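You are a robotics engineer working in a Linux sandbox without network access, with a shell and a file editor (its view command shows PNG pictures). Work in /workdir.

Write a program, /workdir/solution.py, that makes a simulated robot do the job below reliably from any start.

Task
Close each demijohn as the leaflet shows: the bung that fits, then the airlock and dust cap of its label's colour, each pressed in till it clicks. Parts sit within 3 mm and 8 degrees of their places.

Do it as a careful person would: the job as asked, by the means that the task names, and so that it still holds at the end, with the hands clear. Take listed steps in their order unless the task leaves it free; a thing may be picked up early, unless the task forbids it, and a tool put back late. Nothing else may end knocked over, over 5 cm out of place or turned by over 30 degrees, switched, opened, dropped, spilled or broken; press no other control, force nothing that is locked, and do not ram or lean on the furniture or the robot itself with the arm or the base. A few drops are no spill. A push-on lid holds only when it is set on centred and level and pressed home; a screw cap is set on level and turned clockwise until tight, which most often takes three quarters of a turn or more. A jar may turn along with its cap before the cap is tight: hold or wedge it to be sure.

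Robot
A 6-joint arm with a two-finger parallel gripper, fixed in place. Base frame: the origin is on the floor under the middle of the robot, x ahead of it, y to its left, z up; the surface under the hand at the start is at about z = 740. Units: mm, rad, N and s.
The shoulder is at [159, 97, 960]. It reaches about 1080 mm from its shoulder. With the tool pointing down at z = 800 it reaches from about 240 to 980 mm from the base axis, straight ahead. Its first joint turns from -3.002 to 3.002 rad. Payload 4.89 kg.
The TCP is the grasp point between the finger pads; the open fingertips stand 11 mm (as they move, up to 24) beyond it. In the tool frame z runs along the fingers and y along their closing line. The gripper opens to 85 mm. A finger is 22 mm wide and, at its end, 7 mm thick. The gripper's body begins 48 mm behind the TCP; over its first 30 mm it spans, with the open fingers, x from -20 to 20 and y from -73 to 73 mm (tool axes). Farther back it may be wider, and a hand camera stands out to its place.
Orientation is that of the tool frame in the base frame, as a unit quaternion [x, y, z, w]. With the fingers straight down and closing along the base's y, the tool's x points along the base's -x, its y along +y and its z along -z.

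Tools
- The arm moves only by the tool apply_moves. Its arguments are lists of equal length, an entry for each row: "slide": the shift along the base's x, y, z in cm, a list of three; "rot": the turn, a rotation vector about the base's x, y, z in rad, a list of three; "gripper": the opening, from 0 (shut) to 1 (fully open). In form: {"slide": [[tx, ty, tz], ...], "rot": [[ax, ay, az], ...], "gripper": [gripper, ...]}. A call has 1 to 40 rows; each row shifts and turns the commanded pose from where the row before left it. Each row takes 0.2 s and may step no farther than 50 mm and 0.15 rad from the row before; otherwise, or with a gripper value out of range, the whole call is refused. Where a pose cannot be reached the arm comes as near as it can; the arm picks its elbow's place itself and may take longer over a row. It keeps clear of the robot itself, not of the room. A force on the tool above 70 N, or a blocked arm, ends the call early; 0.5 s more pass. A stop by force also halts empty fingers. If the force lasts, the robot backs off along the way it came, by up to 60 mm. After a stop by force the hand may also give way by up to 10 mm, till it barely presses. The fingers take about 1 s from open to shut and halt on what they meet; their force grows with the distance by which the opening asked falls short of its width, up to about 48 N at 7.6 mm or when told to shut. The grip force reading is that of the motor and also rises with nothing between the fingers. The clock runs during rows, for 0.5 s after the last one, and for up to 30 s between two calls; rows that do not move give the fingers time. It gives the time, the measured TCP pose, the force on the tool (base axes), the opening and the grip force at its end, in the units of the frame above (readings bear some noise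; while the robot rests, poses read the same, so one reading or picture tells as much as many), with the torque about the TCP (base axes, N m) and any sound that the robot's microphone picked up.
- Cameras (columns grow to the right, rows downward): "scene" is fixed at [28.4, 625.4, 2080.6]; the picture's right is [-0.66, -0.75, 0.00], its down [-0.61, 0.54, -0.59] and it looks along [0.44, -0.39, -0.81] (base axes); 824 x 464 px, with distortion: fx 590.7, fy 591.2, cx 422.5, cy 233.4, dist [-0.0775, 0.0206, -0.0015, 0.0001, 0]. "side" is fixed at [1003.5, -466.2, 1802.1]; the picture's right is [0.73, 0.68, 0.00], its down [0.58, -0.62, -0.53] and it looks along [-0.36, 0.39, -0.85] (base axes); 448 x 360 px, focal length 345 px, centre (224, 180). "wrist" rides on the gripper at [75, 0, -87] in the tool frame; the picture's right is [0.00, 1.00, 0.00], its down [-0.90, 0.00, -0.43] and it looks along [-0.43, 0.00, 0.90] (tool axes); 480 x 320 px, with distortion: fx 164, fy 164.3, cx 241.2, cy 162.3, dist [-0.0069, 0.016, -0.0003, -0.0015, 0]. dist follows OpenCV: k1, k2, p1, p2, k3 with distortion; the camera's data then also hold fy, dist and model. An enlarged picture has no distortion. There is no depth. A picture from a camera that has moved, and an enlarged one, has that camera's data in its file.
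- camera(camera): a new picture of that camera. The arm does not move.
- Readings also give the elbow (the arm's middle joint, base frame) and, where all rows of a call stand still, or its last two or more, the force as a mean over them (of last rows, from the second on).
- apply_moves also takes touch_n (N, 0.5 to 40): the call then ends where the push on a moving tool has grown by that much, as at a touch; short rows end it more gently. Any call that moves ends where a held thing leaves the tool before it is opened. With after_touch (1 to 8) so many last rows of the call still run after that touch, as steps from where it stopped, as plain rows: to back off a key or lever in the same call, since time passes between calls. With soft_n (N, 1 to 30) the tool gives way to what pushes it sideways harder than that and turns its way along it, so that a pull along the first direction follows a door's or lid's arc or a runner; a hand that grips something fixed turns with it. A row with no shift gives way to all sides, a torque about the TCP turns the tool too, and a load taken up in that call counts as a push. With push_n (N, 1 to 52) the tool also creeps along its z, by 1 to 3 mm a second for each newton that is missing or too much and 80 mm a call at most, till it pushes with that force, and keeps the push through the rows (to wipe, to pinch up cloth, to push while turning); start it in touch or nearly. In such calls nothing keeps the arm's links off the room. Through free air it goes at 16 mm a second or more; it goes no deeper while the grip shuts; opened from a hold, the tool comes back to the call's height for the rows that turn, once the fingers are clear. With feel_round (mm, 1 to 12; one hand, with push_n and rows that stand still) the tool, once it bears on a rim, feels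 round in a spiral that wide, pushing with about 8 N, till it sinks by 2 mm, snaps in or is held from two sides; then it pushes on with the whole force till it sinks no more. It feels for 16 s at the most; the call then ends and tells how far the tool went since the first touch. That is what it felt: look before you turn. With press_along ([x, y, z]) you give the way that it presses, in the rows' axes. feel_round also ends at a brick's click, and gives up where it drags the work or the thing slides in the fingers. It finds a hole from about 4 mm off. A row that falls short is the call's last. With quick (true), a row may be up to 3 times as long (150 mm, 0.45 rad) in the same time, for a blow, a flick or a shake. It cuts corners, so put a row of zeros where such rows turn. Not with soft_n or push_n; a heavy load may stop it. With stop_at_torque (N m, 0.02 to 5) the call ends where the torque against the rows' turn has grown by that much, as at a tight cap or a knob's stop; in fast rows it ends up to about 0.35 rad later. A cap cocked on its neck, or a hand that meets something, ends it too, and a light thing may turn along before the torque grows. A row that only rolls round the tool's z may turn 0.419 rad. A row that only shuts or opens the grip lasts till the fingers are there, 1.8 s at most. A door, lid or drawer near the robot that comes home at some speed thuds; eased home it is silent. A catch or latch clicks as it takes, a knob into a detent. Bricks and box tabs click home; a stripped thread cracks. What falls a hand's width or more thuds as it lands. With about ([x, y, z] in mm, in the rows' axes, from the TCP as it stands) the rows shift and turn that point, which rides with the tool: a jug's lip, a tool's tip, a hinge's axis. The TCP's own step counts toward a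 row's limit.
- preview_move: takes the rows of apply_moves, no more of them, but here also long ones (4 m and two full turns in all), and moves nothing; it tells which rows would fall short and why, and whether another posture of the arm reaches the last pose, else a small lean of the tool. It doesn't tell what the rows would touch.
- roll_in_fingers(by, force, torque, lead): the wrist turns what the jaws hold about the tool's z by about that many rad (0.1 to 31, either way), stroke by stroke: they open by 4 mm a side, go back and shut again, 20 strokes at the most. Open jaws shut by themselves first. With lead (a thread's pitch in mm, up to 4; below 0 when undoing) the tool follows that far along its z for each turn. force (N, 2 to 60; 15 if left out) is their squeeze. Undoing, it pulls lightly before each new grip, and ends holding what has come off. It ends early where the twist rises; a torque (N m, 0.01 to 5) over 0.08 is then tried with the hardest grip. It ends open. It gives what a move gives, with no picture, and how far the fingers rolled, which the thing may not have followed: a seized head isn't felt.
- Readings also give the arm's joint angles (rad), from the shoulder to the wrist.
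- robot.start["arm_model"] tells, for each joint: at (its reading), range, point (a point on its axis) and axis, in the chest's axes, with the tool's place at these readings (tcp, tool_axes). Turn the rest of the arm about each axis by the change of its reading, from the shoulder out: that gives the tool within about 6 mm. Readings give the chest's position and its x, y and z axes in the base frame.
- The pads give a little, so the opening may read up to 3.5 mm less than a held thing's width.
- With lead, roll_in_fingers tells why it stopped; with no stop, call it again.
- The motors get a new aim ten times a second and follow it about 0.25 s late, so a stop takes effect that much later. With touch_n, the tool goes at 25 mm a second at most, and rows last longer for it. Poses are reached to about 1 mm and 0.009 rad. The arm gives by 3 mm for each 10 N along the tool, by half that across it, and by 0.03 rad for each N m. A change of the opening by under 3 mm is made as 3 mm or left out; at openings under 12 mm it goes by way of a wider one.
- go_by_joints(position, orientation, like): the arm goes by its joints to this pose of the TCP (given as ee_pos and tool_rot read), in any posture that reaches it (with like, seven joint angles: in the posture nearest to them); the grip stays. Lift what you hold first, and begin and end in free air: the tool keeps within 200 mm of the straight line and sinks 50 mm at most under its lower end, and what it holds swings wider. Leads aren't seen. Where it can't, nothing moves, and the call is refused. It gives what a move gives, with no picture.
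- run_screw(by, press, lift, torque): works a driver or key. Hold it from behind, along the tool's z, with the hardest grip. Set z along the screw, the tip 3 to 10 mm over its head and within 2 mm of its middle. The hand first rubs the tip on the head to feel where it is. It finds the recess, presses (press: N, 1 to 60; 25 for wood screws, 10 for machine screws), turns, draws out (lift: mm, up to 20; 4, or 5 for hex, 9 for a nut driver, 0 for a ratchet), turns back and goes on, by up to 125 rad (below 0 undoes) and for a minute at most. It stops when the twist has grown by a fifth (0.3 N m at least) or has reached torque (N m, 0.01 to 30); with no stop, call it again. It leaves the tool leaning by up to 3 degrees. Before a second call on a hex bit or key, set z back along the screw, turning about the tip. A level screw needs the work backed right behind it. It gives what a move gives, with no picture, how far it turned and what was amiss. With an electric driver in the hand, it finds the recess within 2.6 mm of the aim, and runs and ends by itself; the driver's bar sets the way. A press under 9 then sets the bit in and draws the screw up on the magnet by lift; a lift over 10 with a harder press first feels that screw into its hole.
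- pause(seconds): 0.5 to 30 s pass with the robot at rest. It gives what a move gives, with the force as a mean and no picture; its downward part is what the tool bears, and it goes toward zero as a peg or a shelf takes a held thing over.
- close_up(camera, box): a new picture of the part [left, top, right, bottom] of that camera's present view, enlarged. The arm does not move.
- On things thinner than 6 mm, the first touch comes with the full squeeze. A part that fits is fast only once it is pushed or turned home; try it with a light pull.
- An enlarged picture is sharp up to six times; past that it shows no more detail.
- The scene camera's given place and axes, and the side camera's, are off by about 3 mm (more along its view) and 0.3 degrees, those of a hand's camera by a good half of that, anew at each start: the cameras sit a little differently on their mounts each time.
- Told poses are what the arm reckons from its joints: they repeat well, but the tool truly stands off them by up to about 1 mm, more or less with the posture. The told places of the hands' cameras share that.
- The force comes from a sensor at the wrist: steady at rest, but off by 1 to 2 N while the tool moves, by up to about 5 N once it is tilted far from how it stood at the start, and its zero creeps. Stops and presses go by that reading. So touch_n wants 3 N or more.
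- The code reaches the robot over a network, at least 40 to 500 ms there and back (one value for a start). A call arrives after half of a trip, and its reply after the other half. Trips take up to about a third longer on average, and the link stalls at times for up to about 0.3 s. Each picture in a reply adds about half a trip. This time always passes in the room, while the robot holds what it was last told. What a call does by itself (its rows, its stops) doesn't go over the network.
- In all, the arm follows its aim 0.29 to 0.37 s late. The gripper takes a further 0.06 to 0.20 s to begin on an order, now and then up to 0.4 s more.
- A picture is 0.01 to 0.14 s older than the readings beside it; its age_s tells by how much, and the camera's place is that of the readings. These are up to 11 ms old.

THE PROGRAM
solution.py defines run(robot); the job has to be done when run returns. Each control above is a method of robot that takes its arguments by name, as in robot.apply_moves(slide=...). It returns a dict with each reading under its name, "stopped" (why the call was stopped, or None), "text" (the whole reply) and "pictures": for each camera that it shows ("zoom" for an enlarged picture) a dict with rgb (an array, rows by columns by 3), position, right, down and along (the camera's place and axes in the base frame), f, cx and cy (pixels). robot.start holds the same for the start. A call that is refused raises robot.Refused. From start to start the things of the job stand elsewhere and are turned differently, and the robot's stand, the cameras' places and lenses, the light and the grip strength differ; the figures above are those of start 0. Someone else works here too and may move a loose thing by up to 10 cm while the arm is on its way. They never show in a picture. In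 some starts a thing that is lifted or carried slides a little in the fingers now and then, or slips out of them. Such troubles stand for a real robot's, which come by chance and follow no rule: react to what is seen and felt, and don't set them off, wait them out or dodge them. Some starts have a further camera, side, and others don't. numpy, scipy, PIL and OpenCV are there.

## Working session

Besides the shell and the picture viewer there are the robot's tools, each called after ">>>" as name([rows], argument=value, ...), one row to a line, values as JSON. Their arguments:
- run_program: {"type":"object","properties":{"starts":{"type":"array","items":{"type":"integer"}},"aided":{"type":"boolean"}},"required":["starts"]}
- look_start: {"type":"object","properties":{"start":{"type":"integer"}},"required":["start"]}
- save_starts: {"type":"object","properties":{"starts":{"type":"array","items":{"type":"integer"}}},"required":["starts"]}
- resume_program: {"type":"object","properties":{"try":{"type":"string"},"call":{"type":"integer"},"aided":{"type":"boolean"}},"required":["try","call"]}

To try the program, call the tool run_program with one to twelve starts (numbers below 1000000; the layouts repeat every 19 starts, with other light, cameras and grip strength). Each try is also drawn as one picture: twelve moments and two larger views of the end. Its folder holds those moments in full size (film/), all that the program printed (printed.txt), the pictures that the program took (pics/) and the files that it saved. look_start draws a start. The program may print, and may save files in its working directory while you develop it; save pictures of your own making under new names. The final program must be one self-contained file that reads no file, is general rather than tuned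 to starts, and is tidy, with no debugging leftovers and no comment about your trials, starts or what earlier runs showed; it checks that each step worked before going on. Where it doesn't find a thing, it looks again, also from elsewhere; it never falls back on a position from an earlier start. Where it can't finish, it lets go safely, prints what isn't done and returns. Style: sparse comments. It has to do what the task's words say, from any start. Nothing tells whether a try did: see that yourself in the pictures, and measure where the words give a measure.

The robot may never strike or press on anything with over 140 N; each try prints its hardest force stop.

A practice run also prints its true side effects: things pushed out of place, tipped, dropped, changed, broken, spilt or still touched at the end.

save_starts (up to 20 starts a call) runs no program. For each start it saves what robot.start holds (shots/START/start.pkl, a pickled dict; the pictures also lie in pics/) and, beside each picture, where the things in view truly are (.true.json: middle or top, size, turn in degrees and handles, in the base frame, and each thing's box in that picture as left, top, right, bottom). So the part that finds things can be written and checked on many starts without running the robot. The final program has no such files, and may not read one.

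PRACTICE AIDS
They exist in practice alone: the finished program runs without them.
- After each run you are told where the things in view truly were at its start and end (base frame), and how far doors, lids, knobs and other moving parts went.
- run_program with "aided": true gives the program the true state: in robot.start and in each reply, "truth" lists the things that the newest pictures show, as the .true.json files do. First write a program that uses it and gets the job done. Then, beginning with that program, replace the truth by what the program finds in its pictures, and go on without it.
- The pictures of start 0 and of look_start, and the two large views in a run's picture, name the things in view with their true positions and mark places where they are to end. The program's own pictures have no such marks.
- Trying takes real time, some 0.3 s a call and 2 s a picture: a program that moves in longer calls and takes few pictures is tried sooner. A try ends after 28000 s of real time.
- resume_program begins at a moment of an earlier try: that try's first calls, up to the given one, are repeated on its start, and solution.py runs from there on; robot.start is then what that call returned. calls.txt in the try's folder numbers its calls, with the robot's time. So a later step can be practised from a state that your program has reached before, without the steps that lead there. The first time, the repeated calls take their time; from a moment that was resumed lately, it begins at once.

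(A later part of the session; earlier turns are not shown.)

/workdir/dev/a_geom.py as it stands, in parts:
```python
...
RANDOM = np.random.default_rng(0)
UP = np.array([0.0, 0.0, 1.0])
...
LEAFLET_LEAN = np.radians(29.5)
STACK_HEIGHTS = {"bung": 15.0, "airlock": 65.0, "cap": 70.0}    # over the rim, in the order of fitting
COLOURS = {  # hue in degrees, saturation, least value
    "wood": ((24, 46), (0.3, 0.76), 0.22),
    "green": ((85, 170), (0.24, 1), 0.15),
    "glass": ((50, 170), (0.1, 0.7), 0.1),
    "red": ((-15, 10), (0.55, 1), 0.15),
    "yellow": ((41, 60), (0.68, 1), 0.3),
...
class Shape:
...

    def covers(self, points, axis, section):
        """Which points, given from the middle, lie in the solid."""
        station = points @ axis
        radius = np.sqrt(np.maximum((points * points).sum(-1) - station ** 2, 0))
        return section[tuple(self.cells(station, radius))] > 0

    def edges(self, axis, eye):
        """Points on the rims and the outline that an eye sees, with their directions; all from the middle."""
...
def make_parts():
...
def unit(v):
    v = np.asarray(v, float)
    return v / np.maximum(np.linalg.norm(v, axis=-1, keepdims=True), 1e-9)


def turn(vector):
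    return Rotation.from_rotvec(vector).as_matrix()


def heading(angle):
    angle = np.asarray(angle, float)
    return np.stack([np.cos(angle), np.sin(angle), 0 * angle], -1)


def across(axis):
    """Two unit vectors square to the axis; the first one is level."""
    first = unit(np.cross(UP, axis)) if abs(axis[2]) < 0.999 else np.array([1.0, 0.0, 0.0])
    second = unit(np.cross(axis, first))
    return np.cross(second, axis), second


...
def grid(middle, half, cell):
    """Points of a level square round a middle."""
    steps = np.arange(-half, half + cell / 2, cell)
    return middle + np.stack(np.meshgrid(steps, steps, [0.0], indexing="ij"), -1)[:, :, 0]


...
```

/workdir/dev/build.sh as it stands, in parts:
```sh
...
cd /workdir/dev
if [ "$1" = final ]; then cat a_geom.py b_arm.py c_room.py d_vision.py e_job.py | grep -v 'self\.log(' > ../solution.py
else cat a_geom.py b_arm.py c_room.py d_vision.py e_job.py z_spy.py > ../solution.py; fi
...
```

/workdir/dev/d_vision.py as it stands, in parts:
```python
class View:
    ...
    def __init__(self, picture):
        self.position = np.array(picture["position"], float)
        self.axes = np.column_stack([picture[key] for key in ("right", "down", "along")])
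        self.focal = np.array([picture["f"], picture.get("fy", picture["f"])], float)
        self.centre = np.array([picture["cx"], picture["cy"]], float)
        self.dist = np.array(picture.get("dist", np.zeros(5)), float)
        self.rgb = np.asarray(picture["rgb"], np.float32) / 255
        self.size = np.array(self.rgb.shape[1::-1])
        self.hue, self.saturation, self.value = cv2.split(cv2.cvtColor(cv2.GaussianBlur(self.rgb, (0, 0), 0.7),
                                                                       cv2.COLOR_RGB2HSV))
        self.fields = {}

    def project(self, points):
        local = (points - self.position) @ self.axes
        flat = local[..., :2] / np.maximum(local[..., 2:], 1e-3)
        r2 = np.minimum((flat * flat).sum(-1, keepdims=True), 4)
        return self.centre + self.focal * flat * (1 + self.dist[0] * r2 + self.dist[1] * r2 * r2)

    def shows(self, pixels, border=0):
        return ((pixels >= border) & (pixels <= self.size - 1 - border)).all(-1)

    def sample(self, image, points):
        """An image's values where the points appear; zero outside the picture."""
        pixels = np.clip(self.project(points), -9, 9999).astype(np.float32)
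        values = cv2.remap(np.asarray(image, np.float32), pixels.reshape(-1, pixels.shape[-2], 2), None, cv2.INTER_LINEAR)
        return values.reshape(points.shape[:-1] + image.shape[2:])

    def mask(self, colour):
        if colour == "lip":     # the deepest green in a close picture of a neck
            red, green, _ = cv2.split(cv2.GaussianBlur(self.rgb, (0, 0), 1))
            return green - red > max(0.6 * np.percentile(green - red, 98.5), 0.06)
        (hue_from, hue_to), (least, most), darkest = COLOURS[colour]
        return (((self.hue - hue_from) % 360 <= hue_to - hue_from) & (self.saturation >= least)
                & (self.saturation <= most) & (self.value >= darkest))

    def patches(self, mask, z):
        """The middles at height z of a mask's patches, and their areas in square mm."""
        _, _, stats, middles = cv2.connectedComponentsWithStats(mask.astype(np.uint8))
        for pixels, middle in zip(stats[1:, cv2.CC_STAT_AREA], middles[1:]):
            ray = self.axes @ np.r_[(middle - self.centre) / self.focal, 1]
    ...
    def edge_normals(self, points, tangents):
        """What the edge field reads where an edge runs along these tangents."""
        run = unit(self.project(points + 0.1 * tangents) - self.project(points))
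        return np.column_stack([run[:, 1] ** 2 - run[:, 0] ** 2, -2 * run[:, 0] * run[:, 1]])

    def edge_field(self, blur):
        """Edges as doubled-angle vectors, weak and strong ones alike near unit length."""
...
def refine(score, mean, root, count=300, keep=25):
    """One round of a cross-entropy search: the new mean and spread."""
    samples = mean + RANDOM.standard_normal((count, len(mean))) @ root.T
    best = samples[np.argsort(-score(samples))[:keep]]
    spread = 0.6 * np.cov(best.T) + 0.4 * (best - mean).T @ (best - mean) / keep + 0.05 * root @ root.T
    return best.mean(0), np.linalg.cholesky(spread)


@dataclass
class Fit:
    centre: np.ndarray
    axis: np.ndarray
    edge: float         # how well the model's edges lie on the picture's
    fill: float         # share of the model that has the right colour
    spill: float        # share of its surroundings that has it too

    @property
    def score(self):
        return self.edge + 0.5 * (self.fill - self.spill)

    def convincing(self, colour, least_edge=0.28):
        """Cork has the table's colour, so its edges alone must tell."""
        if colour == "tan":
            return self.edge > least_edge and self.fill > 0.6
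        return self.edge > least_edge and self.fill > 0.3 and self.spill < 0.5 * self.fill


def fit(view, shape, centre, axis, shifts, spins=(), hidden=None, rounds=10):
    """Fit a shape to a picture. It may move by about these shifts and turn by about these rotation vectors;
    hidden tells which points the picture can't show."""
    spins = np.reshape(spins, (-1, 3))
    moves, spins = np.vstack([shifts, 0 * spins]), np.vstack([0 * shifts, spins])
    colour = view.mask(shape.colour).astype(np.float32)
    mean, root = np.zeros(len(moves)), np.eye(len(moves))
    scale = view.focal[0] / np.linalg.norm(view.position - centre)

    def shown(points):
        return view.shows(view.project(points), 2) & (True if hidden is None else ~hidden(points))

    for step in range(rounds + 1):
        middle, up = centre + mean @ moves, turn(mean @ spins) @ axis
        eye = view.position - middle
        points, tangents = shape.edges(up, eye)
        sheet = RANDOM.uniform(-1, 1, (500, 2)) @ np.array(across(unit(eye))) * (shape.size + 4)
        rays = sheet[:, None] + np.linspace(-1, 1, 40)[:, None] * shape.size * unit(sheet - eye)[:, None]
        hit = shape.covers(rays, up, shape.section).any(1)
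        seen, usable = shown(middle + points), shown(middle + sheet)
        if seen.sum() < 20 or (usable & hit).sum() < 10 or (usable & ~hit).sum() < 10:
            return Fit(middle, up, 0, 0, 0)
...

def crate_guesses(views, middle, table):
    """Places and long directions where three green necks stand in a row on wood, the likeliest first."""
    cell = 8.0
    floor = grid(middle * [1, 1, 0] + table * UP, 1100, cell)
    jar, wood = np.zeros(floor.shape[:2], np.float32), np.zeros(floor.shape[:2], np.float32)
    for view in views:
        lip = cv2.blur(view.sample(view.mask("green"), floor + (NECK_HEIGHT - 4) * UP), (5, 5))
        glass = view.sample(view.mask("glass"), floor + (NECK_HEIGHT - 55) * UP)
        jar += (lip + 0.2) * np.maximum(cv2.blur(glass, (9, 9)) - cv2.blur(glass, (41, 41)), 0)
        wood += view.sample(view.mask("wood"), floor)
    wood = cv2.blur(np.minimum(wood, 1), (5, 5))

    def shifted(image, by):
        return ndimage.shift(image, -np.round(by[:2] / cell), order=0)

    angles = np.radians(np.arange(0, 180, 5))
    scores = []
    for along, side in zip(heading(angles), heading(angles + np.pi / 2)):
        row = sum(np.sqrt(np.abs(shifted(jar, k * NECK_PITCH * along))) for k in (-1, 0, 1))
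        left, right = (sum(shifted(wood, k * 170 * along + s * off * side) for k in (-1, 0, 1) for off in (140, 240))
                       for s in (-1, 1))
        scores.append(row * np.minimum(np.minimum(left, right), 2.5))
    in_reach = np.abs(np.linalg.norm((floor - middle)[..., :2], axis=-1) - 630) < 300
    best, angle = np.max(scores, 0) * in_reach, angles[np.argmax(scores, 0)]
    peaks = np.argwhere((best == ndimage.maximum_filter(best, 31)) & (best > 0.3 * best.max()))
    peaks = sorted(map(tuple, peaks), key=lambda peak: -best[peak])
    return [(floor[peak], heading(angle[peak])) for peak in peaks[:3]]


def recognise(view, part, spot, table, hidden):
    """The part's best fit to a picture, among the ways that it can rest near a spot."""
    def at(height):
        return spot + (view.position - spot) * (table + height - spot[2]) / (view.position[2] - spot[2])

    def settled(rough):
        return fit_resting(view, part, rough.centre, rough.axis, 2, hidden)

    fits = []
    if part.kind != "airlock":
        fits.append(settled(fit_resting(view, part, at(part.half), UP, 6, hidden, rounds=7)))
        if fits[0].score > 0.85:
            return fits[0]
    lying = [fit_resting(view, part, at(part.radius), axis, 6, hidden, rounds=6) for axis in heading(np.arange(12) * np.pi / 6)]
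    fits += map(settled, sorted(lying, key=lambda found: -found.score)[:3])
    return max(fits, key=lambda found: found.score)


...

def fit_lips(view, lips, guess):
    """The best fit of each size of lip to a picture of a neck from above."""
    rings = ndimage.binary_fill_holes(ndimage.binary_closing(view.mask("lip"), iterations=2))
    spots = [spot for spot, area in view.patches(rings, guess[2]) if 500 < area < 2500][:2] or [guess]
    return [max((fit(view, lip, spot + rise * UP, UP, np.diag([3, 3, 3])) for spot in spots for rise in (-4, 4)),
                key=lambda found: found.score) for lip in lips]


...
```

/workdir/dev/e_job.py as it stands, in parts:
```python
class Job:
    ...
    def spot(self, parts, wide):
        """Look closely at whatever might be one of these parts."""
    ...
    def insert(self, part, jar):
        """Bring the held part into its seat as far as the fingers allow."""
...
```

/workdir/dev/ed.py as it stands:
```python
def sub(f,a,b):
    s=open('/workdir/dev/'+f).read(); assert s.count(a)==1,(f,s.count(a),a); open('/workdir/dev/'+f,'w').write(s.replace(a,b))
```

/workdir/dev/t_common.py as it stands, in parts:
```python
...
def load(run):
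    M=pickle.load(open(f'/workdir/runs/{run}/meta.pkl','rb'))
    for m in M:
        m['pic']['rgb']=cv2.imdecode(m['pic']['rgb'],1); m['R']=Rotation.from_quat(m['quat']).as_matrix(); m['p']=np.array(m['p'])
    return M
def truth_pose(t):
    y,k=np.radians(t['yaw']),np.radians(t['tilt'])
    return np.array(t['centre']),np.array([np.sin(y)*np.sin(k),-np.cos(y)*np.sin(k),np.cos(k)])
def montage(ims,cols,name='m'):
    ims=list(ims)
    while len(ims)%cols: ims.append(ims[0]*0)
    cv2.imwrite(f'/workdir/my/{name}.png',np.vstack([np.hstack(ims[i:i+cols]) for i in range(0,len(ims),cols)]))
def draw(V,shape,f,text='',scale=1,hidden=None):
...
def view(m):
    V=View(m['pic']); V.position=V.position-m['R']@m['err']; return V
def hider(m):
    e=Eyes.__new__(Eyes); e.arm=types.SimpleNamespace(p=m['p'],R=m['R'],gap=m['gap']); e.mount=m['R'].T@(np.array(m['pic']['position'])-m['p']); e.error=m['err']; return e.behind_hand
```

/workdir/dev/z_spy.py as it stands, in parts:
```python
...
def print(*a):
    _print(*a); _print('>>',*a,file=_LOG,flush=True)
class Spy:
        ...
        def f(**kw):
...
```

```bash
cd /workdir; cp -r dev /tmp/dev_ctx3_start; cat > /tmp/p1.py <<'E'
import sys; sys.path.insert(0,'/workdir/dev')
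from ed import sub
s=open('/workdir/dev/d_vision.py').read()
a=s.index('@dataclass\nclass Fit:'); b=s.index('def crate_guesses')
s=s[:a]+'''@dataclass
class Fit:
    centre: np.ndarray
    axis: np.ndarray
    edge: float = 0.0   # how well the model's edges lie on the picture's
    fill: float = 0.0   # share of the model that has the right colour
    spill: float = 0.0  # share of its surroundings that has it too

    @property
    def score(self):
        return self.edge + 0.5 * (self.fill - self.spill)

    def convincing(self, colour, least_edge=0.28):
        """Cork has the table's colour, so its edges alone must tell."""
        if colour == "tan":
            return self.edge > least_edge and self.fill > 0.6
        return self.edge > least_edge and self.fill > 0.3 and self.spill < 0.5 * self.fill


class Outline:
    """How a shape in some pose looks in a picture: its edges, and points in and round its silhouette.
    hidden tells which points the picture can't show; squash is a linear map that deforms the shape."""

    def __init__(self, view, shape, middle, axis, hidden=None, squash=np.eye(3), count=500):
        eye = np.linalg.solve(squash, view.position - middle)
        points, tangents = shape.edges(axis, eye)
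        sheet = RANDOM.uniform(-1, 1, (count, 2)) @ np.array(across(unit(eye))) * (shape.size + 4)
        rays = sheet[:, None] + np.linspace(-1, 1, 40)[:, None] * shape.size * unit(sheet - eye)[:, None]
        inside = shape.covers(rays, axis, shape.section).any(1)

        def shown(offsets):
            placed = middle + offsets @ squash
            return view.shows(view.project(placed), 2) & (True if hidden is None else ~hidden(placed))

        seen, usable = shown(points), shown(sheet)
        self.view, self.middle, self.colour = view, middle, view.mask(shape.colour)
        self.points, self.sheet, self.inside = points[seen] @ squash, sheet[usable] @ squash, inside[usable]
        self.normals = view.edge_normals(middle + self.points, tangents[seen] @ squash)
        self.visible = seen.sum() >= 20 and min(self.inside.sum(), (~self.inside).sum()) >= count / 50

    def match(self, shifts, spins, blur):
        """Edge, fill and spill of the shape when it is shifted and turned in these ways."""
        placed = self.middle + shifts[:, None] + np.vstack([self.points, self.sheet]) @ np.swapaxes(turn(spins), 1, 2)
        edge = (self.view.sample(self.view.edge_field(blur), placed[:, :len(self.points)]) * self.normals).sum(-1)
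        tint = self.view.sample(self.colour, placed[:, len(self.points):])
        return edge.mean(1), tint[:, self.inside].mean(1), tint[:, ~self.inside].mean(1)


def fit(view, shape, centre, axis, shifts, spins=(), rounds=10, by_colour=True, **options):
    """Fit a shape to a picture. It may move by about these shifts and turn by about these rotation vectors."""
    spins = np.reshape(spins, (-1, 3))
    moves, spins = np.vstack([shifts, 0 * spins]), np.vstack([0 * shifts, spins])
    mean, root = np.zeros(len(moves)), np.eye(len(moves))
    scale = view.focal[0] / np.linalg.norm(view.position - centre)
    for step in range(rounds + 1):
        middle, up = centre + mean @ moves, turn(mean @ spins) @ axis
        outline = Outline(view, shape, middle, up, **options)
        if not outline.visible:
            return Fit(middle, up)
        unsure = scale * (np.linalg.norm(root.T @ moves) + np.linalg.norm(root.T @ spins) * shape.half) / 2
        blur = 1.2 if step > rounds - 3 else float(1.2 * 2 ** np.clip(np.round(np.log2(unsure / 3)), 0, 2))

        def score(samples):
            edge, fill, spill = outline.match((samples - mean) @ moves, (samples - mean) @ spins, blur)
            return edge + (by_colour and step < rounds - 3) * (fill - spill) - 0.004 * (samples ** 2).sum(1)

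        if step < rounds:
            mean, root = refine(score, mean, root)
    return Fit(middle, up, *(float(value[0]) for value in outline.match(np.zeros((1, 3)), np.zeros((1, 3)), 1.2)))


'''+s[b:]
a=s.index('def recognise('); b=s.index('def fit_lips')
s=s[:a]+'''def recognise(view, part, spot, floor, hidden):
    """The part's best fit to a picture, among the ways that it can rest on a floor near a spot."""
    axes = [UP] if part.telltale else []
    for lean in (0, BUNG_LEAN) if part.kind == "bung" else (0,):
        axes += list(np.cos(lean) * heading(np.arange(20) * np.pi / 10) + np.sin(lean) * UP)
    shifts = grid(np.zeros(3), 24, 3).reshape(-1, 3)
    seeds = []
    for axis in axes:
        height = floor + part.shape.depth(axis)
        middle = spot + (view.position - spot) * (height - spot[2]) / (view.position[2] - spot[2])
        outline = Outline(view, part.shape, middle, axis, hidden, count=150)
        if outline.visible:
            edge, fill, spill = outline.match(shifts, np.zeros((1, 3)), 3.6)
            scores = edge + 0.7 * (part.colour != "tan") * (fill - spill)
            seeds.append((scores.max() + 0.1 * (axis is UP), middle + shifts[np.argmax(scores)], axis))
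    fits = [fit_resting(view, part, *seed[1:], 2.5, hidden) for seed in sorted(seeds, key=lambda seed: -seed[0])[:4]]
    return max(fits, key=lambda found: found.score, default=Fit(spot, UP))


def fit_resting(view, part, centre, axis, unsure, hidden):
    """Fit a part that rests on the table; of a standing one, also tell which end is up."""
    def fitted(way, spins=()):
        return fit(view, part.shape, centre, way, np.diag([unsure, unsure, 0.7]), spins, 10, part.colour != "tan", hidden=hidden)

    if abs(axis[2]) < 0.7:
        return fitted(axis, [0.04 * unsure * UP] + [0.03 * unsure * across(axis)[0]] * (part.kind == "bung"))
    upright, inverted = fitted(UP), fitted(-UP)
    angles = np.arange(48) * np.pi / 24
    ring = inverted.centre - part.telltale[0] * UP + part.telltale[1] * heading(angles)
    strength = (view.sample(view.edge_field(1.2), ring) * view.edge_normals(ring, heading(angles + np.pi / 2))).sum(1)
    return inverted if np.percentile(strength, 30) > 0.17 or inverted.edge > upright.edge else upright


'''+s[b:]
open('/workdir/dev/d_vision.py','w').write(s)
sub('d_vision.py','''    def mask(self, colour):
        if colour == "lip":     # the deepest green in a close picture of a neck
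            red, green, _ = cv2.split(cv2.GaussianBlur(self.rgb, (0, 0), 1))
            return green - red > max(0.6 * np.percentile(green - red, 98.5), 0.06)
        (hue_from, hue_to), (least, most), darkest = COLOURS[colour]
        return (((self.hue - hue_from) % 360 <= hue_to - hue_from) & (self.saturation >= least)
                & (self.saturation <= most) & (self.value >= darkest))
''','''    def mask(self, colour):
        if colour in self.masks:
            return self.masks[colour]
        if colour == "lip":     # the deepest green in a close picture of a neck
            red, green, _ = cv2.split(cv2.GaussianBlur(self.rgb, (0, 0), 1))
            mask = green - red > max(0.6 * np.percentile(green - red, 98.5), 0.06)
        else:
            (hue_from, hue_to), (least, most), darkest = COLOURS[colour]
            mask = (((self.hue - hue_from) % 360 <= hue_to - hue_from) & (self.saturation >= least)
                    & (self.saturation <= most) & (self.value >= darkest))
        return self.masks.setdefault(colour, mask.astype(np.float32))
''')
sub('d_vision.py','self.fields = {}','self.masks, self.fields = {}, {}')
sub('a_geom.py','''    def covers(self''','''    def depth(self, axis):
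        """How far its lowest point lies below its middle."""
        return (self.corners @ [-axis[2], np.hypot(axis[0], axis[1])]).max()

    def covers(self''')
sub('a_geom.py','STACK_HEIGHTS =','BUNG_LEAN = np.radians(16)          # of a bung that lies on the rims of both its head and its plug\nSTACK_HEIGHTS =')
E
python3 /tmp/p1.py
cat > dev/t_r1.py <<'E'
exec(open('/workdir/dev/t_common.py').read())
import glob
parts={p.name:p for p in make_parts()}
out=[]
runs=sys.argv[2:]
for run in runs:
    M=load(run); seenneg=0; prev=None
    for i,m in enumerate(M):
        if m['tag'][0] not in('far',): continue
        V=view(m); H=hider(m); ray=V.axes@np.r_[(V.size/2-V.centre)/V.focal,1]; spot=V.position+ray*(m['table']+15-V.position[2])/ray[2]
        pos=[n for n,t in m['truth'].items() if n in parts and np.linalg.norm((np.array(t['centre'])-spot)[:2])<28 and t['centre'][2]<770]
        names=pos or [n for n in ('cork bung','silicone bung','rubber bung') if V.mask(parts[n].colour)[110:210,190:290].mean()>0.08]
        if not pos and prev is not None and np.linalg.norm(prev-spot)<10: continue
        if not pos: prev=spot
        for n in names:
            t0=time.time(); f=recognise(V,parts[n],spot,m['table'],H); dt=time.time()-t0
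            e=a=-1; tilt=-1
            if pos:
                tc,ta=truth_pose(m['truth'][n]); e=np.linalg.norm((f.centre-tc)[:2]); tilt=m['truth'][n]['tilt']
                a=min(np.degrees(np.arccos(np.clip(f.axis@(ta*[s,s,1]),-1,1))) for s in(1,-1))
            out.append((run,i,n,bool(pos),tilt,e,a,f.edge,f.fill,f.spill,f.centre,f.axis,np.linalg.norm(V.position-spot)))
            print(run,i,n,'POS' if pos else 'neg',tilt,'err %.1f %.0f'%(e,a),'e%.2f f%.2f s%.2f'%(f.edge,f.fill,f.spill),'d%.0f %.1fs'%(out[-1][-1],dt),flush=True)
pickle.dump(out,open(sys.argv[1],'wb'))
E
(OMP_NUM_THREADS=1 python3 dev/t_r1.py /tmp/r1a.pkl 014_start0 014_start5 013_start3 > /tmp/r1a.txt 2>&1 &  OMP_NUM_THREADS=1 python3 dev/t_r1.py /tmp/r1b.pkl 014_start8 014_start17 013_start14 > /tmp/r1b.txt 2>&1; wait); cat /tmp/r1a.txt /tmp/r1b.txt | grep POS | sort -k3,5 | cut -c4- | awk '{printf "%s\n",$0}' | head -150
```

```text
_start14 17 blue airlock POS 90 err 2.2 1 e0.51 f0.92 s0.00 d475 1.0s
_start3 19 blue airlock POS 90 err 0.8 0 e0.51 f0.91 s0.00 d463 1.2s
_start0 20 blue airlock POS 90 err 1.9 0 e0.53 f0.84 s0.00 d489 1.5s
_start17 23 blue airlock POS 90 err 1.3 0 e0.43 f0.90 s0.00 d468 0.9s
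_start5 20 blue airlock POS 90 err 1.8 1 e0.47 f0.90 s0.00 d464 1.1s
_start8 18 blue airlock POS 90 err 2.2 0 e0.47 f0.86 s0.00 d473 1.4s
_start14 15 blue dust cap POS 0 err 1.4 0 e0.77 f0.87 s0.00 d467 1.1s
_start3 10 blue dust cap POS 0 err 1.5 0 e0.68 f0.93 s0.00 d515 1.1s
_start3 45 blue dust cap POS 180 err 0.4 0 e0.57 f0.94 s0.00 d385 1.3s
_start3 48 blue dust cap POS 180 err 1.6 0 e0.58 f0.94 s0.00 d383 1.2s
_start3 61 blue dust cap POS 180 err 0.6 0 e0.65 f0.93 s0.00 d387 1.2s
_start3 85 blue dust cap POS 180 err 1.6 0 e0.58 f0.94 s0.00 d385 1.1s
_start0 8 blue dust cap POS 0 err 1.3 0 e0.73 f0.93 s0.00 d504 1.3s
_start17 18 blue dust cap POS 0 err 1.2 0 e0.70 f0.96 s0.00 d457 1.0s
_start17 37 blue dust cap POS 180 err 1.5 0 e0.59 f0.91 s0.00 d382 1.0s
_start17 40 blue dust cap POS 180 err 1.2 0 e0.60 f0.93 s0.00 d399 1.1s
_start5 14 blue dust cap POS 0 err 2.3 0 e0.71 f0.93 s0.00 d473 1.2s
_start5 35 blue dust cap POS 180 err 0.7 0 e0.61 f0.94 s0.00 d394 1.2s
_start8 15 blue dust cap POS 0 err 1.7 0 e0.74 f0.91 s0.00 d465 1.5s
_start14 5 cork bung POS 0 err 0.4 0 e0.62 f0.96 s1.00 d474 1.3s
_start3 6 cork bung POS 0 err 1.0 0 e0.62 f0.98 s0.98 d456 1.4s
_start0 107 cork bung POS 180 err 1.4 0 e0.49 f0.96 s0.76 d313 1.3s
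_start0 11 cork bung POS 0 err 1.9 0 e0.60 f0.96 s0.99 d490 1.7s
_start17 5 cork bung POS 0 err 2.0 0 e0.62 f0.98 s1.00 d482 1.2s
_start17 92 cork bung POS 180 err 3.4 108 e0.24 f0.96 s1.00 d391 1.4s
_start5 8 cork bung POS 0 err 0.5 0 e0.61 f0.98 s1.00 d482 1.3s
_start8 124 cork bung POS 74 err 2.8 11 e0.48 f0.99 s1.00 d544 1.3s
_start8 128 cork bung POS 74 err 1.1 10 e0.45 f0.99 s0.97 d479 1.3s
_start8 129 cork bung POS 74 err 5.4 19 e0.31 f1.00 s0.97 d480 1.3s
_start8 155 cork bung POS 74 err 2.6 10 e0.49 f0.99 s0.99 d544 1.2s
_start8 159 cork bung POS 74 err 2.4 13 e0.30 f1.00 s0.97 d480 1.3s
_start8 180 cork bung POS 74 err 2.6 11 e0.49 f0.96 s1.00 d545 1.2s
_start8 184 cork bung POS 74 err 1.7 13 e0.29 f0.99 s0.97 d479 1.2s
_start8 7 cork bung POS 0 err 1.4 0 e0.61 f0.98 s0.97 d455 1.8s
_start8 96 cork bung POS 74 err 0.8 11 e0.54 f0.99 s0.99 d412 1.6s
_start14 11 red airlock POS 90 err 1.4 0 e0.54 f0.87 s0.00 d496 0.9s
_start3 14 red airlock POS 90 err 0.5 0 e0.51 f0.87 s0.00 d484 1.0s
_start0 135 red airlock POS 90 err 1.0 0 e0.51 f0.83 s0.00 d410 1.1s
_start0 138 red airlock POS 90 err 1.5 1 e0.45 f0.84 s0.00 d390 1.0s
_start0 16 red airlock POS 90 err 1.3 0 e0.43 f0.87 s0.00 d466 1.3s
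_start17 15 red airlock POS 90 err 1.3 0 e0.48 f0.90 s0.00 d464 1.0s
_start17 17 red airlock POS 90 err 1.4 0 e0.49 f0.93 s0.00 d466 1.0s
_start17 32 red airlock POS 90 err 1.8 0 e0.42 f0.88 s0.00 d450 1.0s
_start5 19 red airlock POS 90 err 2.4 0 e0.43 f0.69 s0.00 d497 1.1s
_start8 13 red airlock POS 90 err 2.3 0 e0.40 f0.80 s0.00 d456 1.4s
_start8 228 red airlock POS 90 err 0.6 0 e0.43 f0.82 s0.00 d311 0.9s
_start14 55 red dust cap POS 0 err 0.8 0 e0.64 f0.91 s0.00 d396 1.0s
_start14 8 red dust cap POS 0 err 1.0 0 e0.65 f0.92 s0.00 d479 1.1s
_start3 8 red dust cap POS 0 err 0.9 0 e0.58 f0.88 s0.00 d469 1.1s
_start0 171 red dust cap POS 180 err 0.5 0 e0.62 f0.90 s0.00 d424 1.1s
_start0 176 red dust cap POS 0 err 2.0 0 e0.65 f0.89 s0.00 d389 1.0s
_start0 6 red dust cap POS 0 err 1.3 0 e0.64 f0.88 s0.00 d492 1.5s
_start17 6 red dust cap POS 0 err 1.1 0 e0.60 f0.92 s0.00 d469 1.0s
_start5 10 red dust cap POS 0 err 0.6 0 e0.63 f0.91 s0.00 d546 1.0s
_start8 259 red dust cap POS 0 err 1.1 0 e0.58 f0.83 s0.00 d416 1.1s
_start8 5 red dust cap POS 0 err 1.7 0 e0.61 f0.90 s0.00 d475 1.5s
_start8 83 red dust cap POS 0 err 1.9 0 e0.61 f0.94 s0.00 d390 1.3s
_start14 10 rubber bung POS 0 err 1.7 0 e0.61 f0.97 s0.07 d459 1.4s
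_start3 5 rubber bung POS 0 err 0.9 0 e0.56 f0.93 s0.01 d470 1.5s
_start0 32 rubber bung POS 0 err 1.5 0 e0.64 f0.97 s0.00 d312 1.8s
_start17 20 rubber bung POS 0 err 0.5 0 e0.61 f0.98 s0.01 d457 1.3s
_start5 7 rubber bung POS 0 err 2.0 0 e0.65 f0.95 s0.00 d474 1.3s
_start8 6 rubber bung POS 0 err 2.0 0 e0.63 f0.95 s0.01 d468 1.9s
_start8 84 rubber bung POS 74 err 1.6 0 e0.46 f0.93 s0.01 d387 1.6s
_start14 28 silicone bung POS 0 err 1.3 0 e0.68 f0.76 s0.00 d515 1.3s
_start3 16 silicone bung POS 0 err 1.3 0 e0.67 f0.83 s0.00 d476 1.5s
_start0 19 silicone bung POS 0 err 0.8 0 e0.71 f0.87 s0.01 d483 1.7s
_start17 127 silicone bung POS 74 err 0.2 38 e0.53 f0.75 s0.00 d390 1.5s
_start17 22 silicone bung POS 0 err 0.9 0 e0.70 f0.95 s0.00 d456 1.2s
_start17 75 silicone bung POS 90 err 1.2 2 e0.50 f0.74 s0.00 d409 1.3s
_start5 18 silicone bung POS 0 err 1.3 0 e0.64 f0.83 s0.00 d463 1.4s
_start8 220 silicone bung POS 74 err 3.1 11 e0.67 f0.85 s0.00 d544 1.2s
_start8 222 silicone bung POS 74 err 1.5 10 e0.61 f0.74 s0.00 d399 1.2s
_start8 246 silicone bung POS 74 err 0.6 11 e0.63 f0.80 s0.00 d389 1.3s
_start8 248 silicone bung POS 74 err 0.6 11 e0.63 f0.74 s0.00 d388 1.2s
_start8 37 silicone bung POS 74 err 1.6 11 e0.63 f0.70 s0.00 d557 1.9s
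_start8 39 silicone bung POS 74 err 0.6 11 e0.61 f0.80 s0.00 d389 1.9s
_start8 41 silicone bung POS 74 err 0.7 11 e0.62 f0.83 s0.00 d388 1.8s
_start8 43 silicone bung POS 74 err 0.7 11 e0.62 f0.82 s0.00 d389 1.6s
_start8 45 silicone bung POS 74 err 0.5 11 e0.61 f0.81 s0.00 d389 1.6s
_start8 9 silicone bung POS 0 err 2.9 0 e0.69 f0.81 s0.00 d511 1.7s
_start14 13 yellow airlock POS 90 err 1.8 0 e0.44 f0.91 s0.00 d467 1.1s
_start3 18 yellow airlock POS 90 err 1.9 0 e0.47 f0.89 s0.00 d499 1.2s
_start0 146 yellow airlock POS 90 err 2.3 0 e0.47 f0.83 s0.00 d458 1.0s
_start0 22 yellow airlock POS 90 err 1.2 0 e0.44 f0.91 s0.00 d462 1.5s
_start17 130 yellow airlock POS 90 err 1.5 0 e0.58 f0.89 s0.00 d384 1.2s
_start17 132 yellow airlock POS 90 err 1.2 0 e0.49 f0.88 s0.00 d382 1.2s
_start17 134 yellow airlock POS 90 err 1.1 0 e0.51 f0.87 s0.00 d383 1.2s
_start17 136 yellow airlock POS 90 err 1.3 0 e0.50 f0.87 s0.00 d382 1.2s
_start17 138 yellow airlock POS 90 err 1.2 1 e0.50 f0.94 s0.00 d383 1.2s
_start17 140 yellow airlock POS 90 err 1.0 0 e0.50 f0.88 s0.00 d382 1.0s
_start17 142 yellow airlock POS 90 err 1.4 0 e0.49 f0.86 s0.00 d382 1.0s
_start17 144 yellow airlock POS 90 err 1.0 0 e0.49 f0.84 s0.00 d383 1.1s
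_start17 146 yellow airlock POS 90 err 1.2 0 e0.49 f0.85 s0.00 d382 1.1s
_start17 148 yellow airlock POS 90 err 1.2 0 e0.50 f0.85 s0.00 d383 1.1s
_start17 150 yellow airlock POS 90 err 1.2 0 e0.50 f0.82 s0.00 d382 1.0s
_start17 152 yellow airlock POS 90 err 1.4 0 e0.51 f0.84 s0.00 d383 1.0s
_start17 154 yellow airlock POS 90 err 1.0 0 e0.49 f0.86 s0.00 d382 1.0s
_start17 184 yellow airlock POS 90 err 0.6 1 e0.49 f0.87 s0.00 d382 1.1s
_start17 186 yellow airlock POS 90 err 0.7 0 e0.49 f0.89 s0.00 d382 1.1s
_start17 188 yellow airlock POS 90 err 0.7 0 e0.49 f0.88 s0.00 d382 1.1s
_start17 190 yellow airlock POS 90 err 0.7 0 e0.51 f0.91 s0.00 d382 1.1s
_start17 25 yellow airlock POS 90 err 1.5 0 e0.54 f0.91 s0.00 d464 1.0s
_start5 13 yellow airlock POS 90 err 2.7 1 e0.49 f0.96 s0.00 d531 1.1s
_start5 28 yellow airlock POS 90 err 1.7 0 e0.54 f0.98 s0.00 d452 0.9s
_start5 30 yellow airlock POS 90 err 0.2 1 e0.49 f0.90 s0.00 d383 1.0s
_start5 32 yellow airlock POS 90 err 0.4 0 e0.49 f0.91 s0.00 d383 1.0s
_start8 17 yellow airlock POS 90 err 2.0 0 e0.48 f0.90 s0.00 d459 1.4s
_start14 14 yellow dust cap POS 0 err 2.0 0 e0.75 f0.95 s0.00 d454 1.1s
_start3 9 yellow dust cap POS 0 err 1.6 0 e0.67 f0.90 s0.00 d503 1.1s
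_start0 182 yellow dust cap POS 0 err 0.3 0 e0.68 f0.92 s0.00 d388 1.1s
_start0 7 yellow dust cap POS 0 err 1.4 0 e0.69 f0.94 s0.00 d458 1.5s
_start17 7 yellow dust cap POS 0 err 2.0 0 e0.68 f0.95 s0.00 d488 1.0s
_start5 11 yellow dust cap POS 0 err 2.1 0 e0.71 f0.96 s0.00 d467 1.0s
_start8 14 yellow dust cap POS 0 err 2.1 0 e0.69 f0.94 s0.00 d459 1.5s
```

```bash
cd /workdir; cat /tmp/r1a.txt /tmp/r1b.txt | grep neg | awk '{print $3,$10,$11,$12,$13,$1,$2}' | sort -k1,1 -k2,2r | awk '{c[$1]++; if(c[$1]<=12) print}'; cat /tmp/r1a.txt /tmp/r1b.txt | grep -c neg
cat > dev/t_r2.py <<'E'
exec(open('/workdir/dev/t_common.py').read())
parts={p.name:p for p in make_parts()}
R=pickle.load(open('/tmp/r1a.pkl','rb'))+pickle.load(open('/tmp/r1b.pkl','rb'))
sel=[r for r in R if r[3] and r[2]=='cork bung' and r[4]>0]+sorted([r for r in R if not r[3] and r[2]=='cork bung'],key=lambda r:-r[7])[:6]+[r for r in R if r[3] and r[6]>30 and r[2]!='cork bung']
Ms={}; ims=[]
for r in sel[:16]:
    M=Ms.setdefault(r[0],None) or load(r[0]); Ms[r[0]]=M; m=M[r[1]]
    ims.append(draw(view(m),parts[r[2]].shape,Fit(r[10],r[11],*r[7:10]),f'{r[0][4:]} {r[1]} {r[3]}',0.83))
montage(ims,4)
E
python3 dev/t_r2.py
```

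```text
cork e0.52 f0.92 s1.00 d394 014_start5 67
cork e0.44 f0.95 s1.00 d400 014_start5 70
cork e0.43 f1.00 s0.99 d478 014_start8 120
cork e0.42 f0.85 s0.44 d383 014_start5 227
cork e0.42 f0.99 s0.83 d365 014_start8 165
cork e0.41 f0.99 s0.81 d365 014_start8 135
cork e0.41 f1.00 s0.89 d489 014_start8 244
cork e0.40 f0.00 s0.08 d542 014_start5 9
cork e0.40 f0.05 s0.51 d630 014_start0 10
cork e0.40 f0.09 s0.40 d403 014_start8 206
cork e0.40 f1.00 s0.86 d496 014_start8 150
cork e0.40 f1.00 s0.87 d489 014_start8 105
rubber e0.47 f0.92 s0.02 d414 014_start0 35
rubber e0.46 f0.98 s0.02 d430 014_start5 181
rubber e0.44 f0.96 s0.02 d356 014_start5 82
rubber e0.41 f0.40 s0.07 d630 014_start0 10
rubber e0.32 f0.95 s0.55 d384 014_start8 58
rubber e0.29 f0.45 s0.34 d444 014_start0 156
rubber e0.29 f0.49 s0.21 d637 014_start17 10
rubber e0.24 f0.89 s0.45 d431 014_start0 160
rubber e0.24 f0.89 s0.51 d443 014_start0 82
rubber e0.23 f0.70 s0.27 d596 014_start17 112
rubber e0.23 f0.74 s0.38 d432 014_start0 61
rubber e0.23 f0.93 s0.49 d442 014_start0 62
silicone e0.51 f0.59 s0.07 d378 014_start8 241
silicone e0.40 f0.85 s0.29 d378 014_start8 50
silicone e0.40 f0.87 s0.25 d438 014_start8 197
silicone e0.39 f0.83 s0.23 d442 014_start0 62
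silicone e0.39 f0.84 s0.23 d442 014_start0 132
silicone e0.38 f0.80 s0.22 d403 014_start8 206
silicone e0.38 f0.83 s0.21 d439 014_start8 78
silicone e0.38 f0.83 s0.25 d444 014_start0 156
silicone e0.38 f0.84 s0.17 d390 014_start8 67
silicone e0.38 f0.84 s0.27 d434 014_start8 59
silicone e0.38 f0.87 s0.27 d366 014_start0 122
silicone e0.37 f0.80 s0.31 d375 014_start0 49
321
```

View /workdir/my/m.png

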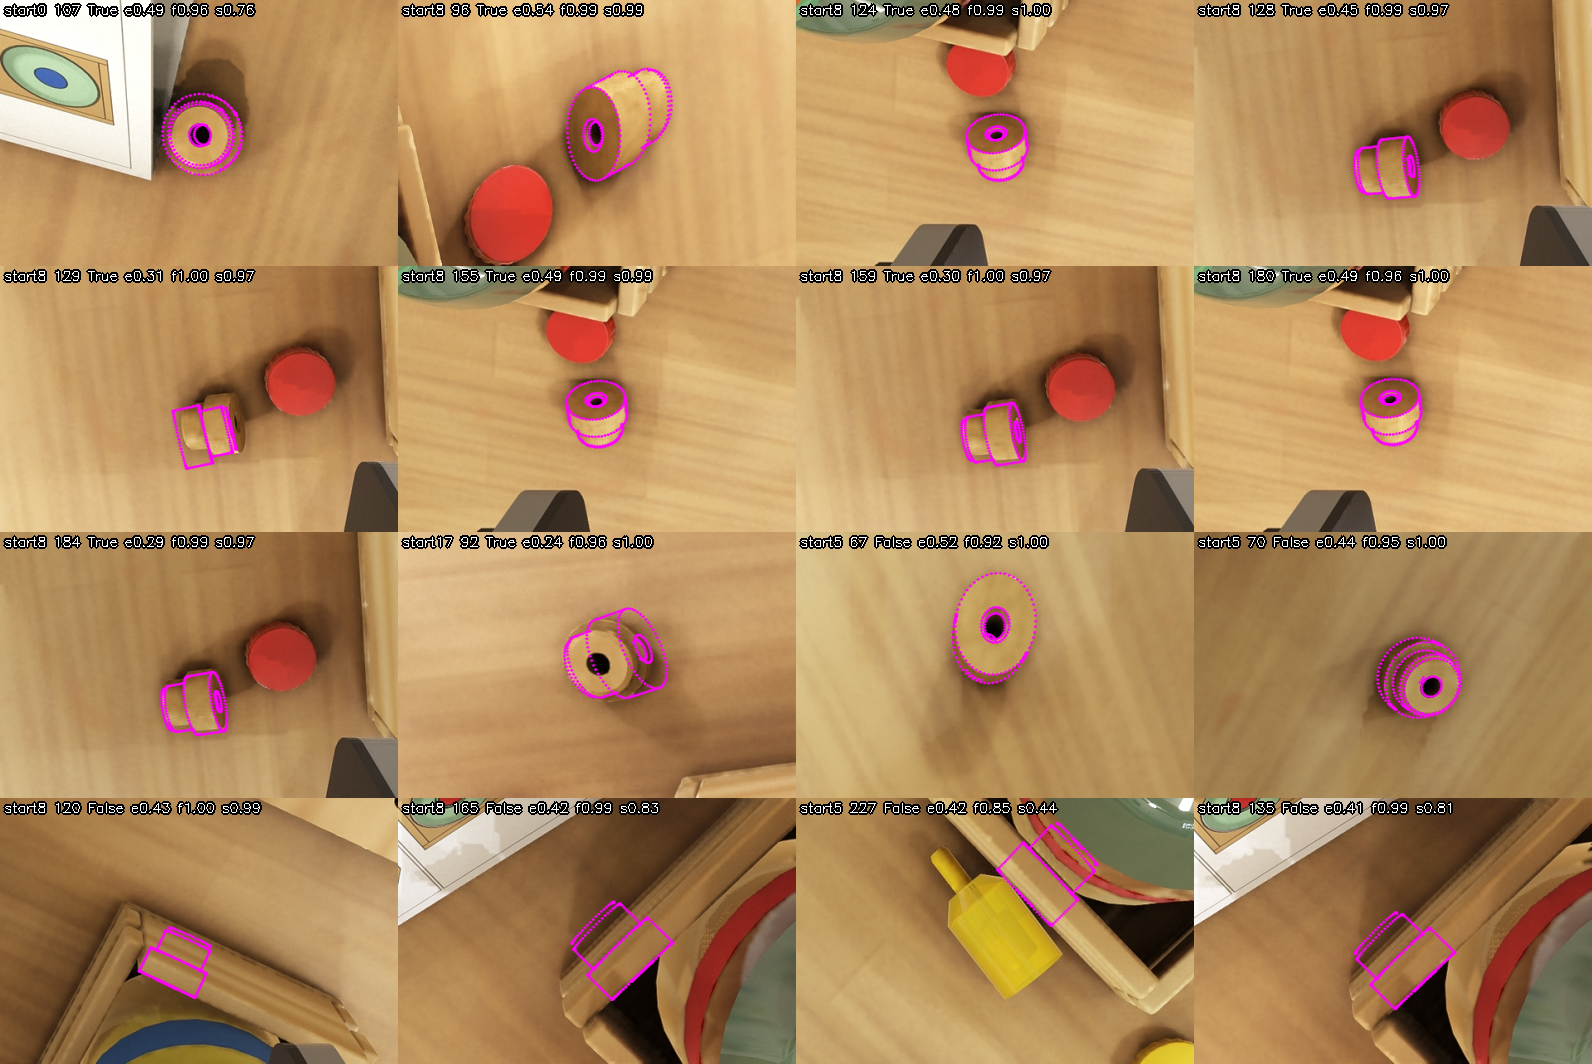

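```bash
cd /workdir; cat > /tmp/p2.py <<'E'
import sys; sys.path.insert(0,'/workdir/dev')
from ed import sub
s=open('/workdir/dev/d_vision.py').read()
a=s.index('def recognise('); b=s.index('def fit_lips')
s=s[:a]+'''def resting_axes(part, axis):
    """The ways in which a part can rest that look much like this one."""
    if abs(axis[2]) > 0.7:
        return [UP, -UP] if part.telltale else []
    leans = (0, BUNG_LEAN) if part.kind == "bung" else (0,)
    return [np.cos(lean) * unit(axis * [1, 1, 0]) + np.sin(lean) * UP for lean in leans]


def recognise(view, part, spot, floor, hidden):
    """The part's best fit to a picture, among all the ways that it can rest on a floor near a spot."""
    shifts = grid(np.zeros(3), 24, 3).reshape(-1, 3)
    seeds = []
    for direction in (UP, *heading(np.arange(20) * np.pi / 10)):
        found = []
        for axis in resting_axes(part, direction):
            middle = view.behind(spot, floor + part.shape.depth(axis))
            outline = Outline(view, part.shape, middle, axis, hidden, count=150)
            if outline.visible:
                edge, fill, spill = outline.match(shifts, np.zeros((1, 3)), 3.6)
                scores = edge + 0.7 * (part.colour != "tan") * (fill - spill)
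                found.append((scores.max() + 0.1 * abs(direction[2]), middle + shifts[np.argmax(scores)], axis))
        seeds += sorted(found, key=lambda seed: -seed[0])[:1]
    fits = [fit_resting(view, part, *seed[1:], floor, hidden) for seed in sorted(seeds, key=lambda seed: -seed[0])[:4]]
    return max(fits, key=lambda found: found.score, default=Fit(spot, UP))


def fit_resting(view, part, centre, axis, floor, hidden, unsure=2.5):
    """Fit a part that rests on a floor in about this pose; of a standing one, also tell which end is up."""
    standing = abs(axis[2]) > 0.7
    fits = [fit(view, part.shape, view.behind(centre, floor + part.shape.depth(way)), way, np.diag([unsure, unsure, 0.7]),
                [] if standing else [0.12 * UP], by_colour=part.colour != "tan", hidden=hidden)
            for way in resting_axes(part, axis)]
    if standing:
        angles = np.arange(48) * np.pi / 24
        ring = fits[1].centre - part.telltale[0] * UP + part.telltale[1] * heading(angles)
        strength = (view.sample(view.edge_field(1.2), ring) * view.edge_normals(ring, heading(angles + np.pi / 2))).sum(1)
        if np.percentile(strength, 30) > 0.17:
            return fits[1]
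    return max(fits, key=lambda found: found.edge)


'''+s[b:]
open('/workdir/dev/d_vision.py','w').write(s)
sub('d_vision.py','''    def shows(self''','''    def behind(self, point, z):
        """The point at height z that appears where this one does."""
        return point + (self.position - point) * (z - point[2]) / (self.position[2] - point[2])

    def shows(self''')
sub('d_vision.py','''    return Fit(middle, up, *(float(value[0]) for value in outline.match(np.zeros((1, 3)), np.zeros((1, 3)), 1.2)))
''','''    aside = 7 * heading(np.arange(36) * np.pi / 18) @ view.axes.T
    edge, fill, spill = outline.match(np.vstack([np.zeros(3), aside]), np.zeros((1, 3)), 1.2)
    return Fit(middle, up, edge[0], fill[0], spill[0], edge[1:].max())
''')
sub('d_vision.py','''has it too
''','''has it too
    echo: float = 0.0   # how well the edges still match a little way off, as they do on straight lines
''')
sub('t_r1.py','f.centre,f.axis,np.linalg','f.centre,f.axis,f.echo,np.linalg')
sub('t_r1.py',"'d%.0f %.1fs'%(out[-1][-1],dt)","'x%.2f u%.2f d%.0f %.1fs'%(f.echo,f.edge-f.echo,out[-1][-1],dt)")
sub('t_r1.py',"for n in names:","for n in names:\n            if 'bung' not in n and 'cap' not in n: continue\n            if not pos and (run,i,n) not in HARD: continue")
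sub('t_r1.py',"out=[]","out=[]\nHARD={r[:3] for f in 'ab' for r in pickle.load(open(f'/tmp/r0{f}.pkl','rb')) if r[7]>0.28 and r[8]>0.3}")
E
cp /tmp/r1a.pkl /tmp/r0a.pkl; cp /tmp/r1b.pkl /tmp/r0b.pkl; python3 /tmp/p2.py
cat > /tmp/rr.sh <<'E'
cd /workdir
(OMP_NUM_THREADS=1 python3 dev/t_r1.py /tmp/r1a.pkl 014_start0 014_start5 013_start3 > /tmp/r1a.txt 2>&1 &  OMP_NUM_THREADS=1 python3 dev/t_r1.py /tmp/r1b.pkl 014_start8 014_start17 013_start14 > /tmp/r1b.txt 2>&1; wait)
cat /tmp/r1a.txt /tmp/r1b.txt | grep POS | grep -v 'cap POS 0' | grep -v 'POS 0.*e0.[6-9]' | sort -k3,5 | cut -c4-
cat /tmp/r1a.txt /tmp/r1b.txt | grep neg | awk '{print $3,$14,$10,$11,$12,$13,$1,$2}' | sort -k1,1 -k2,2r | awk '{c[$1]++; if(c[$1]<=9) print}'
E
bash /tmp/rr.sh
```

```text
_start3 45 blue dust cap POS 180 err 0.4 0 e0.57 f0.96 s0.00 x0.26 u0.31 d385 1.4s
_start3 48 blue dust cap POS 180 err 1.6 0 e0.58 f0.96 s0.00 x0.24 u0.34 d383 1.3s
_start3 61 blue dust cap POS 180 err 0.6 0 e0.65 f0.91 s0.00 x0.34 u0.30 d387 1.4s
_start3 85 blue dust cap POS 180 err 1.6 0 e0.58 f0.94 s0.00 x0.25 u0.33 d385 1.4s
_start17 37 blue dust cap POS 180 err 1.5 0 e0.59 f0.90 s0.00 x0.24 u0.35 d382 1.3s
_start17 40 blue dust cap POS 180 err 1.2 0 e0.60 f0.94 s0.00 x0.39 u0.22 d399 1.4s
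_start5 35 blue dust cap POS 180 err 0.7 0 e0.61 f0.95 s0.00 x0.34 u0.28 d394 1.3s
_start0 107 cork bung POS 180 err 1.4 0 e0.49 f0.97 s0.74 x0.19 u0.30 d313 2.1s
_start17 92 cork bung POS 180 err 1.1 0 e0.42 f0.95 s0.99 x0.22 u0.20 d391 2.4s
_start8 124 cork bung POS 74 err 2.8 11 e0.48 f0.98 s0.99 x0.16 u0.33 d544 2.1s
_start8 128 cork bung POS 74 err 1.2 10 e0.45 f1.00 s0.99 x0.17 u0.28 d479 2.2s
_start8 129 cork bung POS 74 err 5.4 19 e0.30 f1.00 s0.98 x0.19 u0.12 d480 2.3s
_start8 155 cork bung POS 74 err 2.7 10 e0.48 f1.00 s1.00 x0.16 u0.32 d544 2.3s
_start8 159 cork bung POS 74 err 1.9 16 e0.29 f0.99 s0.98 x0.20 u0.10 d480 2.3s
_start8 180 cork bung POS 74 err 2.7 11 e0.49 f0.97 s0.99 x0.14 u0.35 d545 2.2s
_start8 184 cork bung POS 74 err 1.2 10 e0.43 f0.98 s0.99 x0.17 u0.26 d479 2.2s
_start8 96 cork bung POS 74 err 0.6 10 e0.53 f0.98 s0.99 x0.14 u0.39 d412 2.3s
_start0 171 red dust cap POS 180 err 0.6 0 e0.62 f0.92 s0.01 x0.35 u0.27 d424 1.4s
_start3 5 rubber bung POS 0 err 0.9 0 e0.56 f0.91 s0.00 x0.14 u0.42 d470 2.5s
_start8 84 rubber bung POS 74 err 1.6 0 e0.46 f0.94 s0.01 x0.18 u0.28 d387 2.3s
_start17 127 silicone bung POS 74 err 0.2 38 e0.53 f0.70 s0.00 x0.16 u0.37 d390 2.2s
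_start17 75 silicone bung POS 90 err 1.1 0 e0.47 f0.78 s0.00 x0.15 u0.31 d409 2.3s
_start8 220 silicone bung POS 74 err 2.9 10 e0.66 f0.83 s0.00 x0.23 u0.43 d544 2.5s
_start8 222 silicone bung POS 74 err 1.5 10 e0.61 f0.73 s0.00 x0.15 u0.46 d399 2.5s
_start8 246 silicone bung POS 74 err 0.6 11 e0.62 f0.81 s0.00 x0.13 u0.49 d389 2.6s
_start8 248 silicone bung POS 74 err 0.5 11 e0.62 f0.83 s0.00 x0.14 u0.48 d388 2.5s
_start8 37 silicone bung POS 74 err 1.6 11 e0.62 f0.68 s0.00 x0.21 u0.41 d557 2.2s
_start8 39 silicone bung POS 74 err 0.6 11 e0.60 f0.77 s0.00 x0.12 u0.48 d389 2.0s
_start8 41 silicone bung POS 74 err 0.7 11 e0.61 f0.78 s0.00 x0.13 u0.48 d388 2.0s
_start8 43 silicone bung POS 74 err 0.7 11 e0.62 f0.77 s0.00 x0.13 u0.49 d389 2.2s
_start8 45 silicone bung POS 74 err 0.5 10 e0.60 f0.81 s0.00 x0.12 u0.48 d389 2.2s
cork u0.34 e0.52 f0.92 s1.00 x0.17 014_start5 67
cork u0.22 e0.44 f0.96 s1.00 x0.22 014_start5 70
cork u0.08 e0.23 f1.00 s1.00 x0.15 014_start8 107
cork u0.08 e0.39 f1.00 s0.97 x0.31 014_start8 120
cork u0.03 e0.24 f0.99 s0.81 x0.21 014_start8 191
cork u0.03 e0.25 f0.98 s0.80 x0.22 014_start8 165
cork u0.03 e0.26 f0.96 s0.73 x0.23 014_start8 190
cork u0.03 e0.33 f0.85 s0.41 x0.30 014_start5 227
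cork u0.03 e0.36 f1.00 s0.89 x0.33 014_start8 121
rubber u0.27 e0.44 f0.97 s0.02 x0.17 014_start5 82
rubber u0.24 e0.46 f0.96 s0.03 x0.21 014_start5 181
rubber u0.24 e0.47 f0.93 s0.00 x0.23 014_start0 35
rubber u0.10 e0.28 f0.28 s0.09 x0.18 014_start0 10
rubber u0.08 e0.19 f0.46 s0.26 x0.11 014_start17 10
rubber u0.00 e0.33 f0.97 s0.52 x0.33 014_start8 58
rubber u-0.02 e0.12 f0.89 s0.51 x0.14 014_start0 156
silicone u0.21 e0.39 f0.83 s0.23 x0.18 014_start0 132
silicone u0.18 e0.38 f0.87 s0.20 x0.20 014_start8 78
silicone u0.18 e0.39 f0.84 s0.27 x0.20 014_start0 62
silicone u0.17 e0.35 f0.88 s0.23 x0.19 014_start0 94
silicone u0.17 e0.40 f0.86 s0.26 x0.23 014_start8 197
silicone u0.16 e0.35 f0.88 s0.23 x0.19 014_start0 156
silicone u0.16 e0.39 f0.86 s0.30 x0.24 014_start8 50
silicone u0.15 e0.25 f0.81 s0.35 x0.10 014_start5 138
silicone u0.15 e0.27 f0.85 s0.33 x0.12 014_start5 59
```

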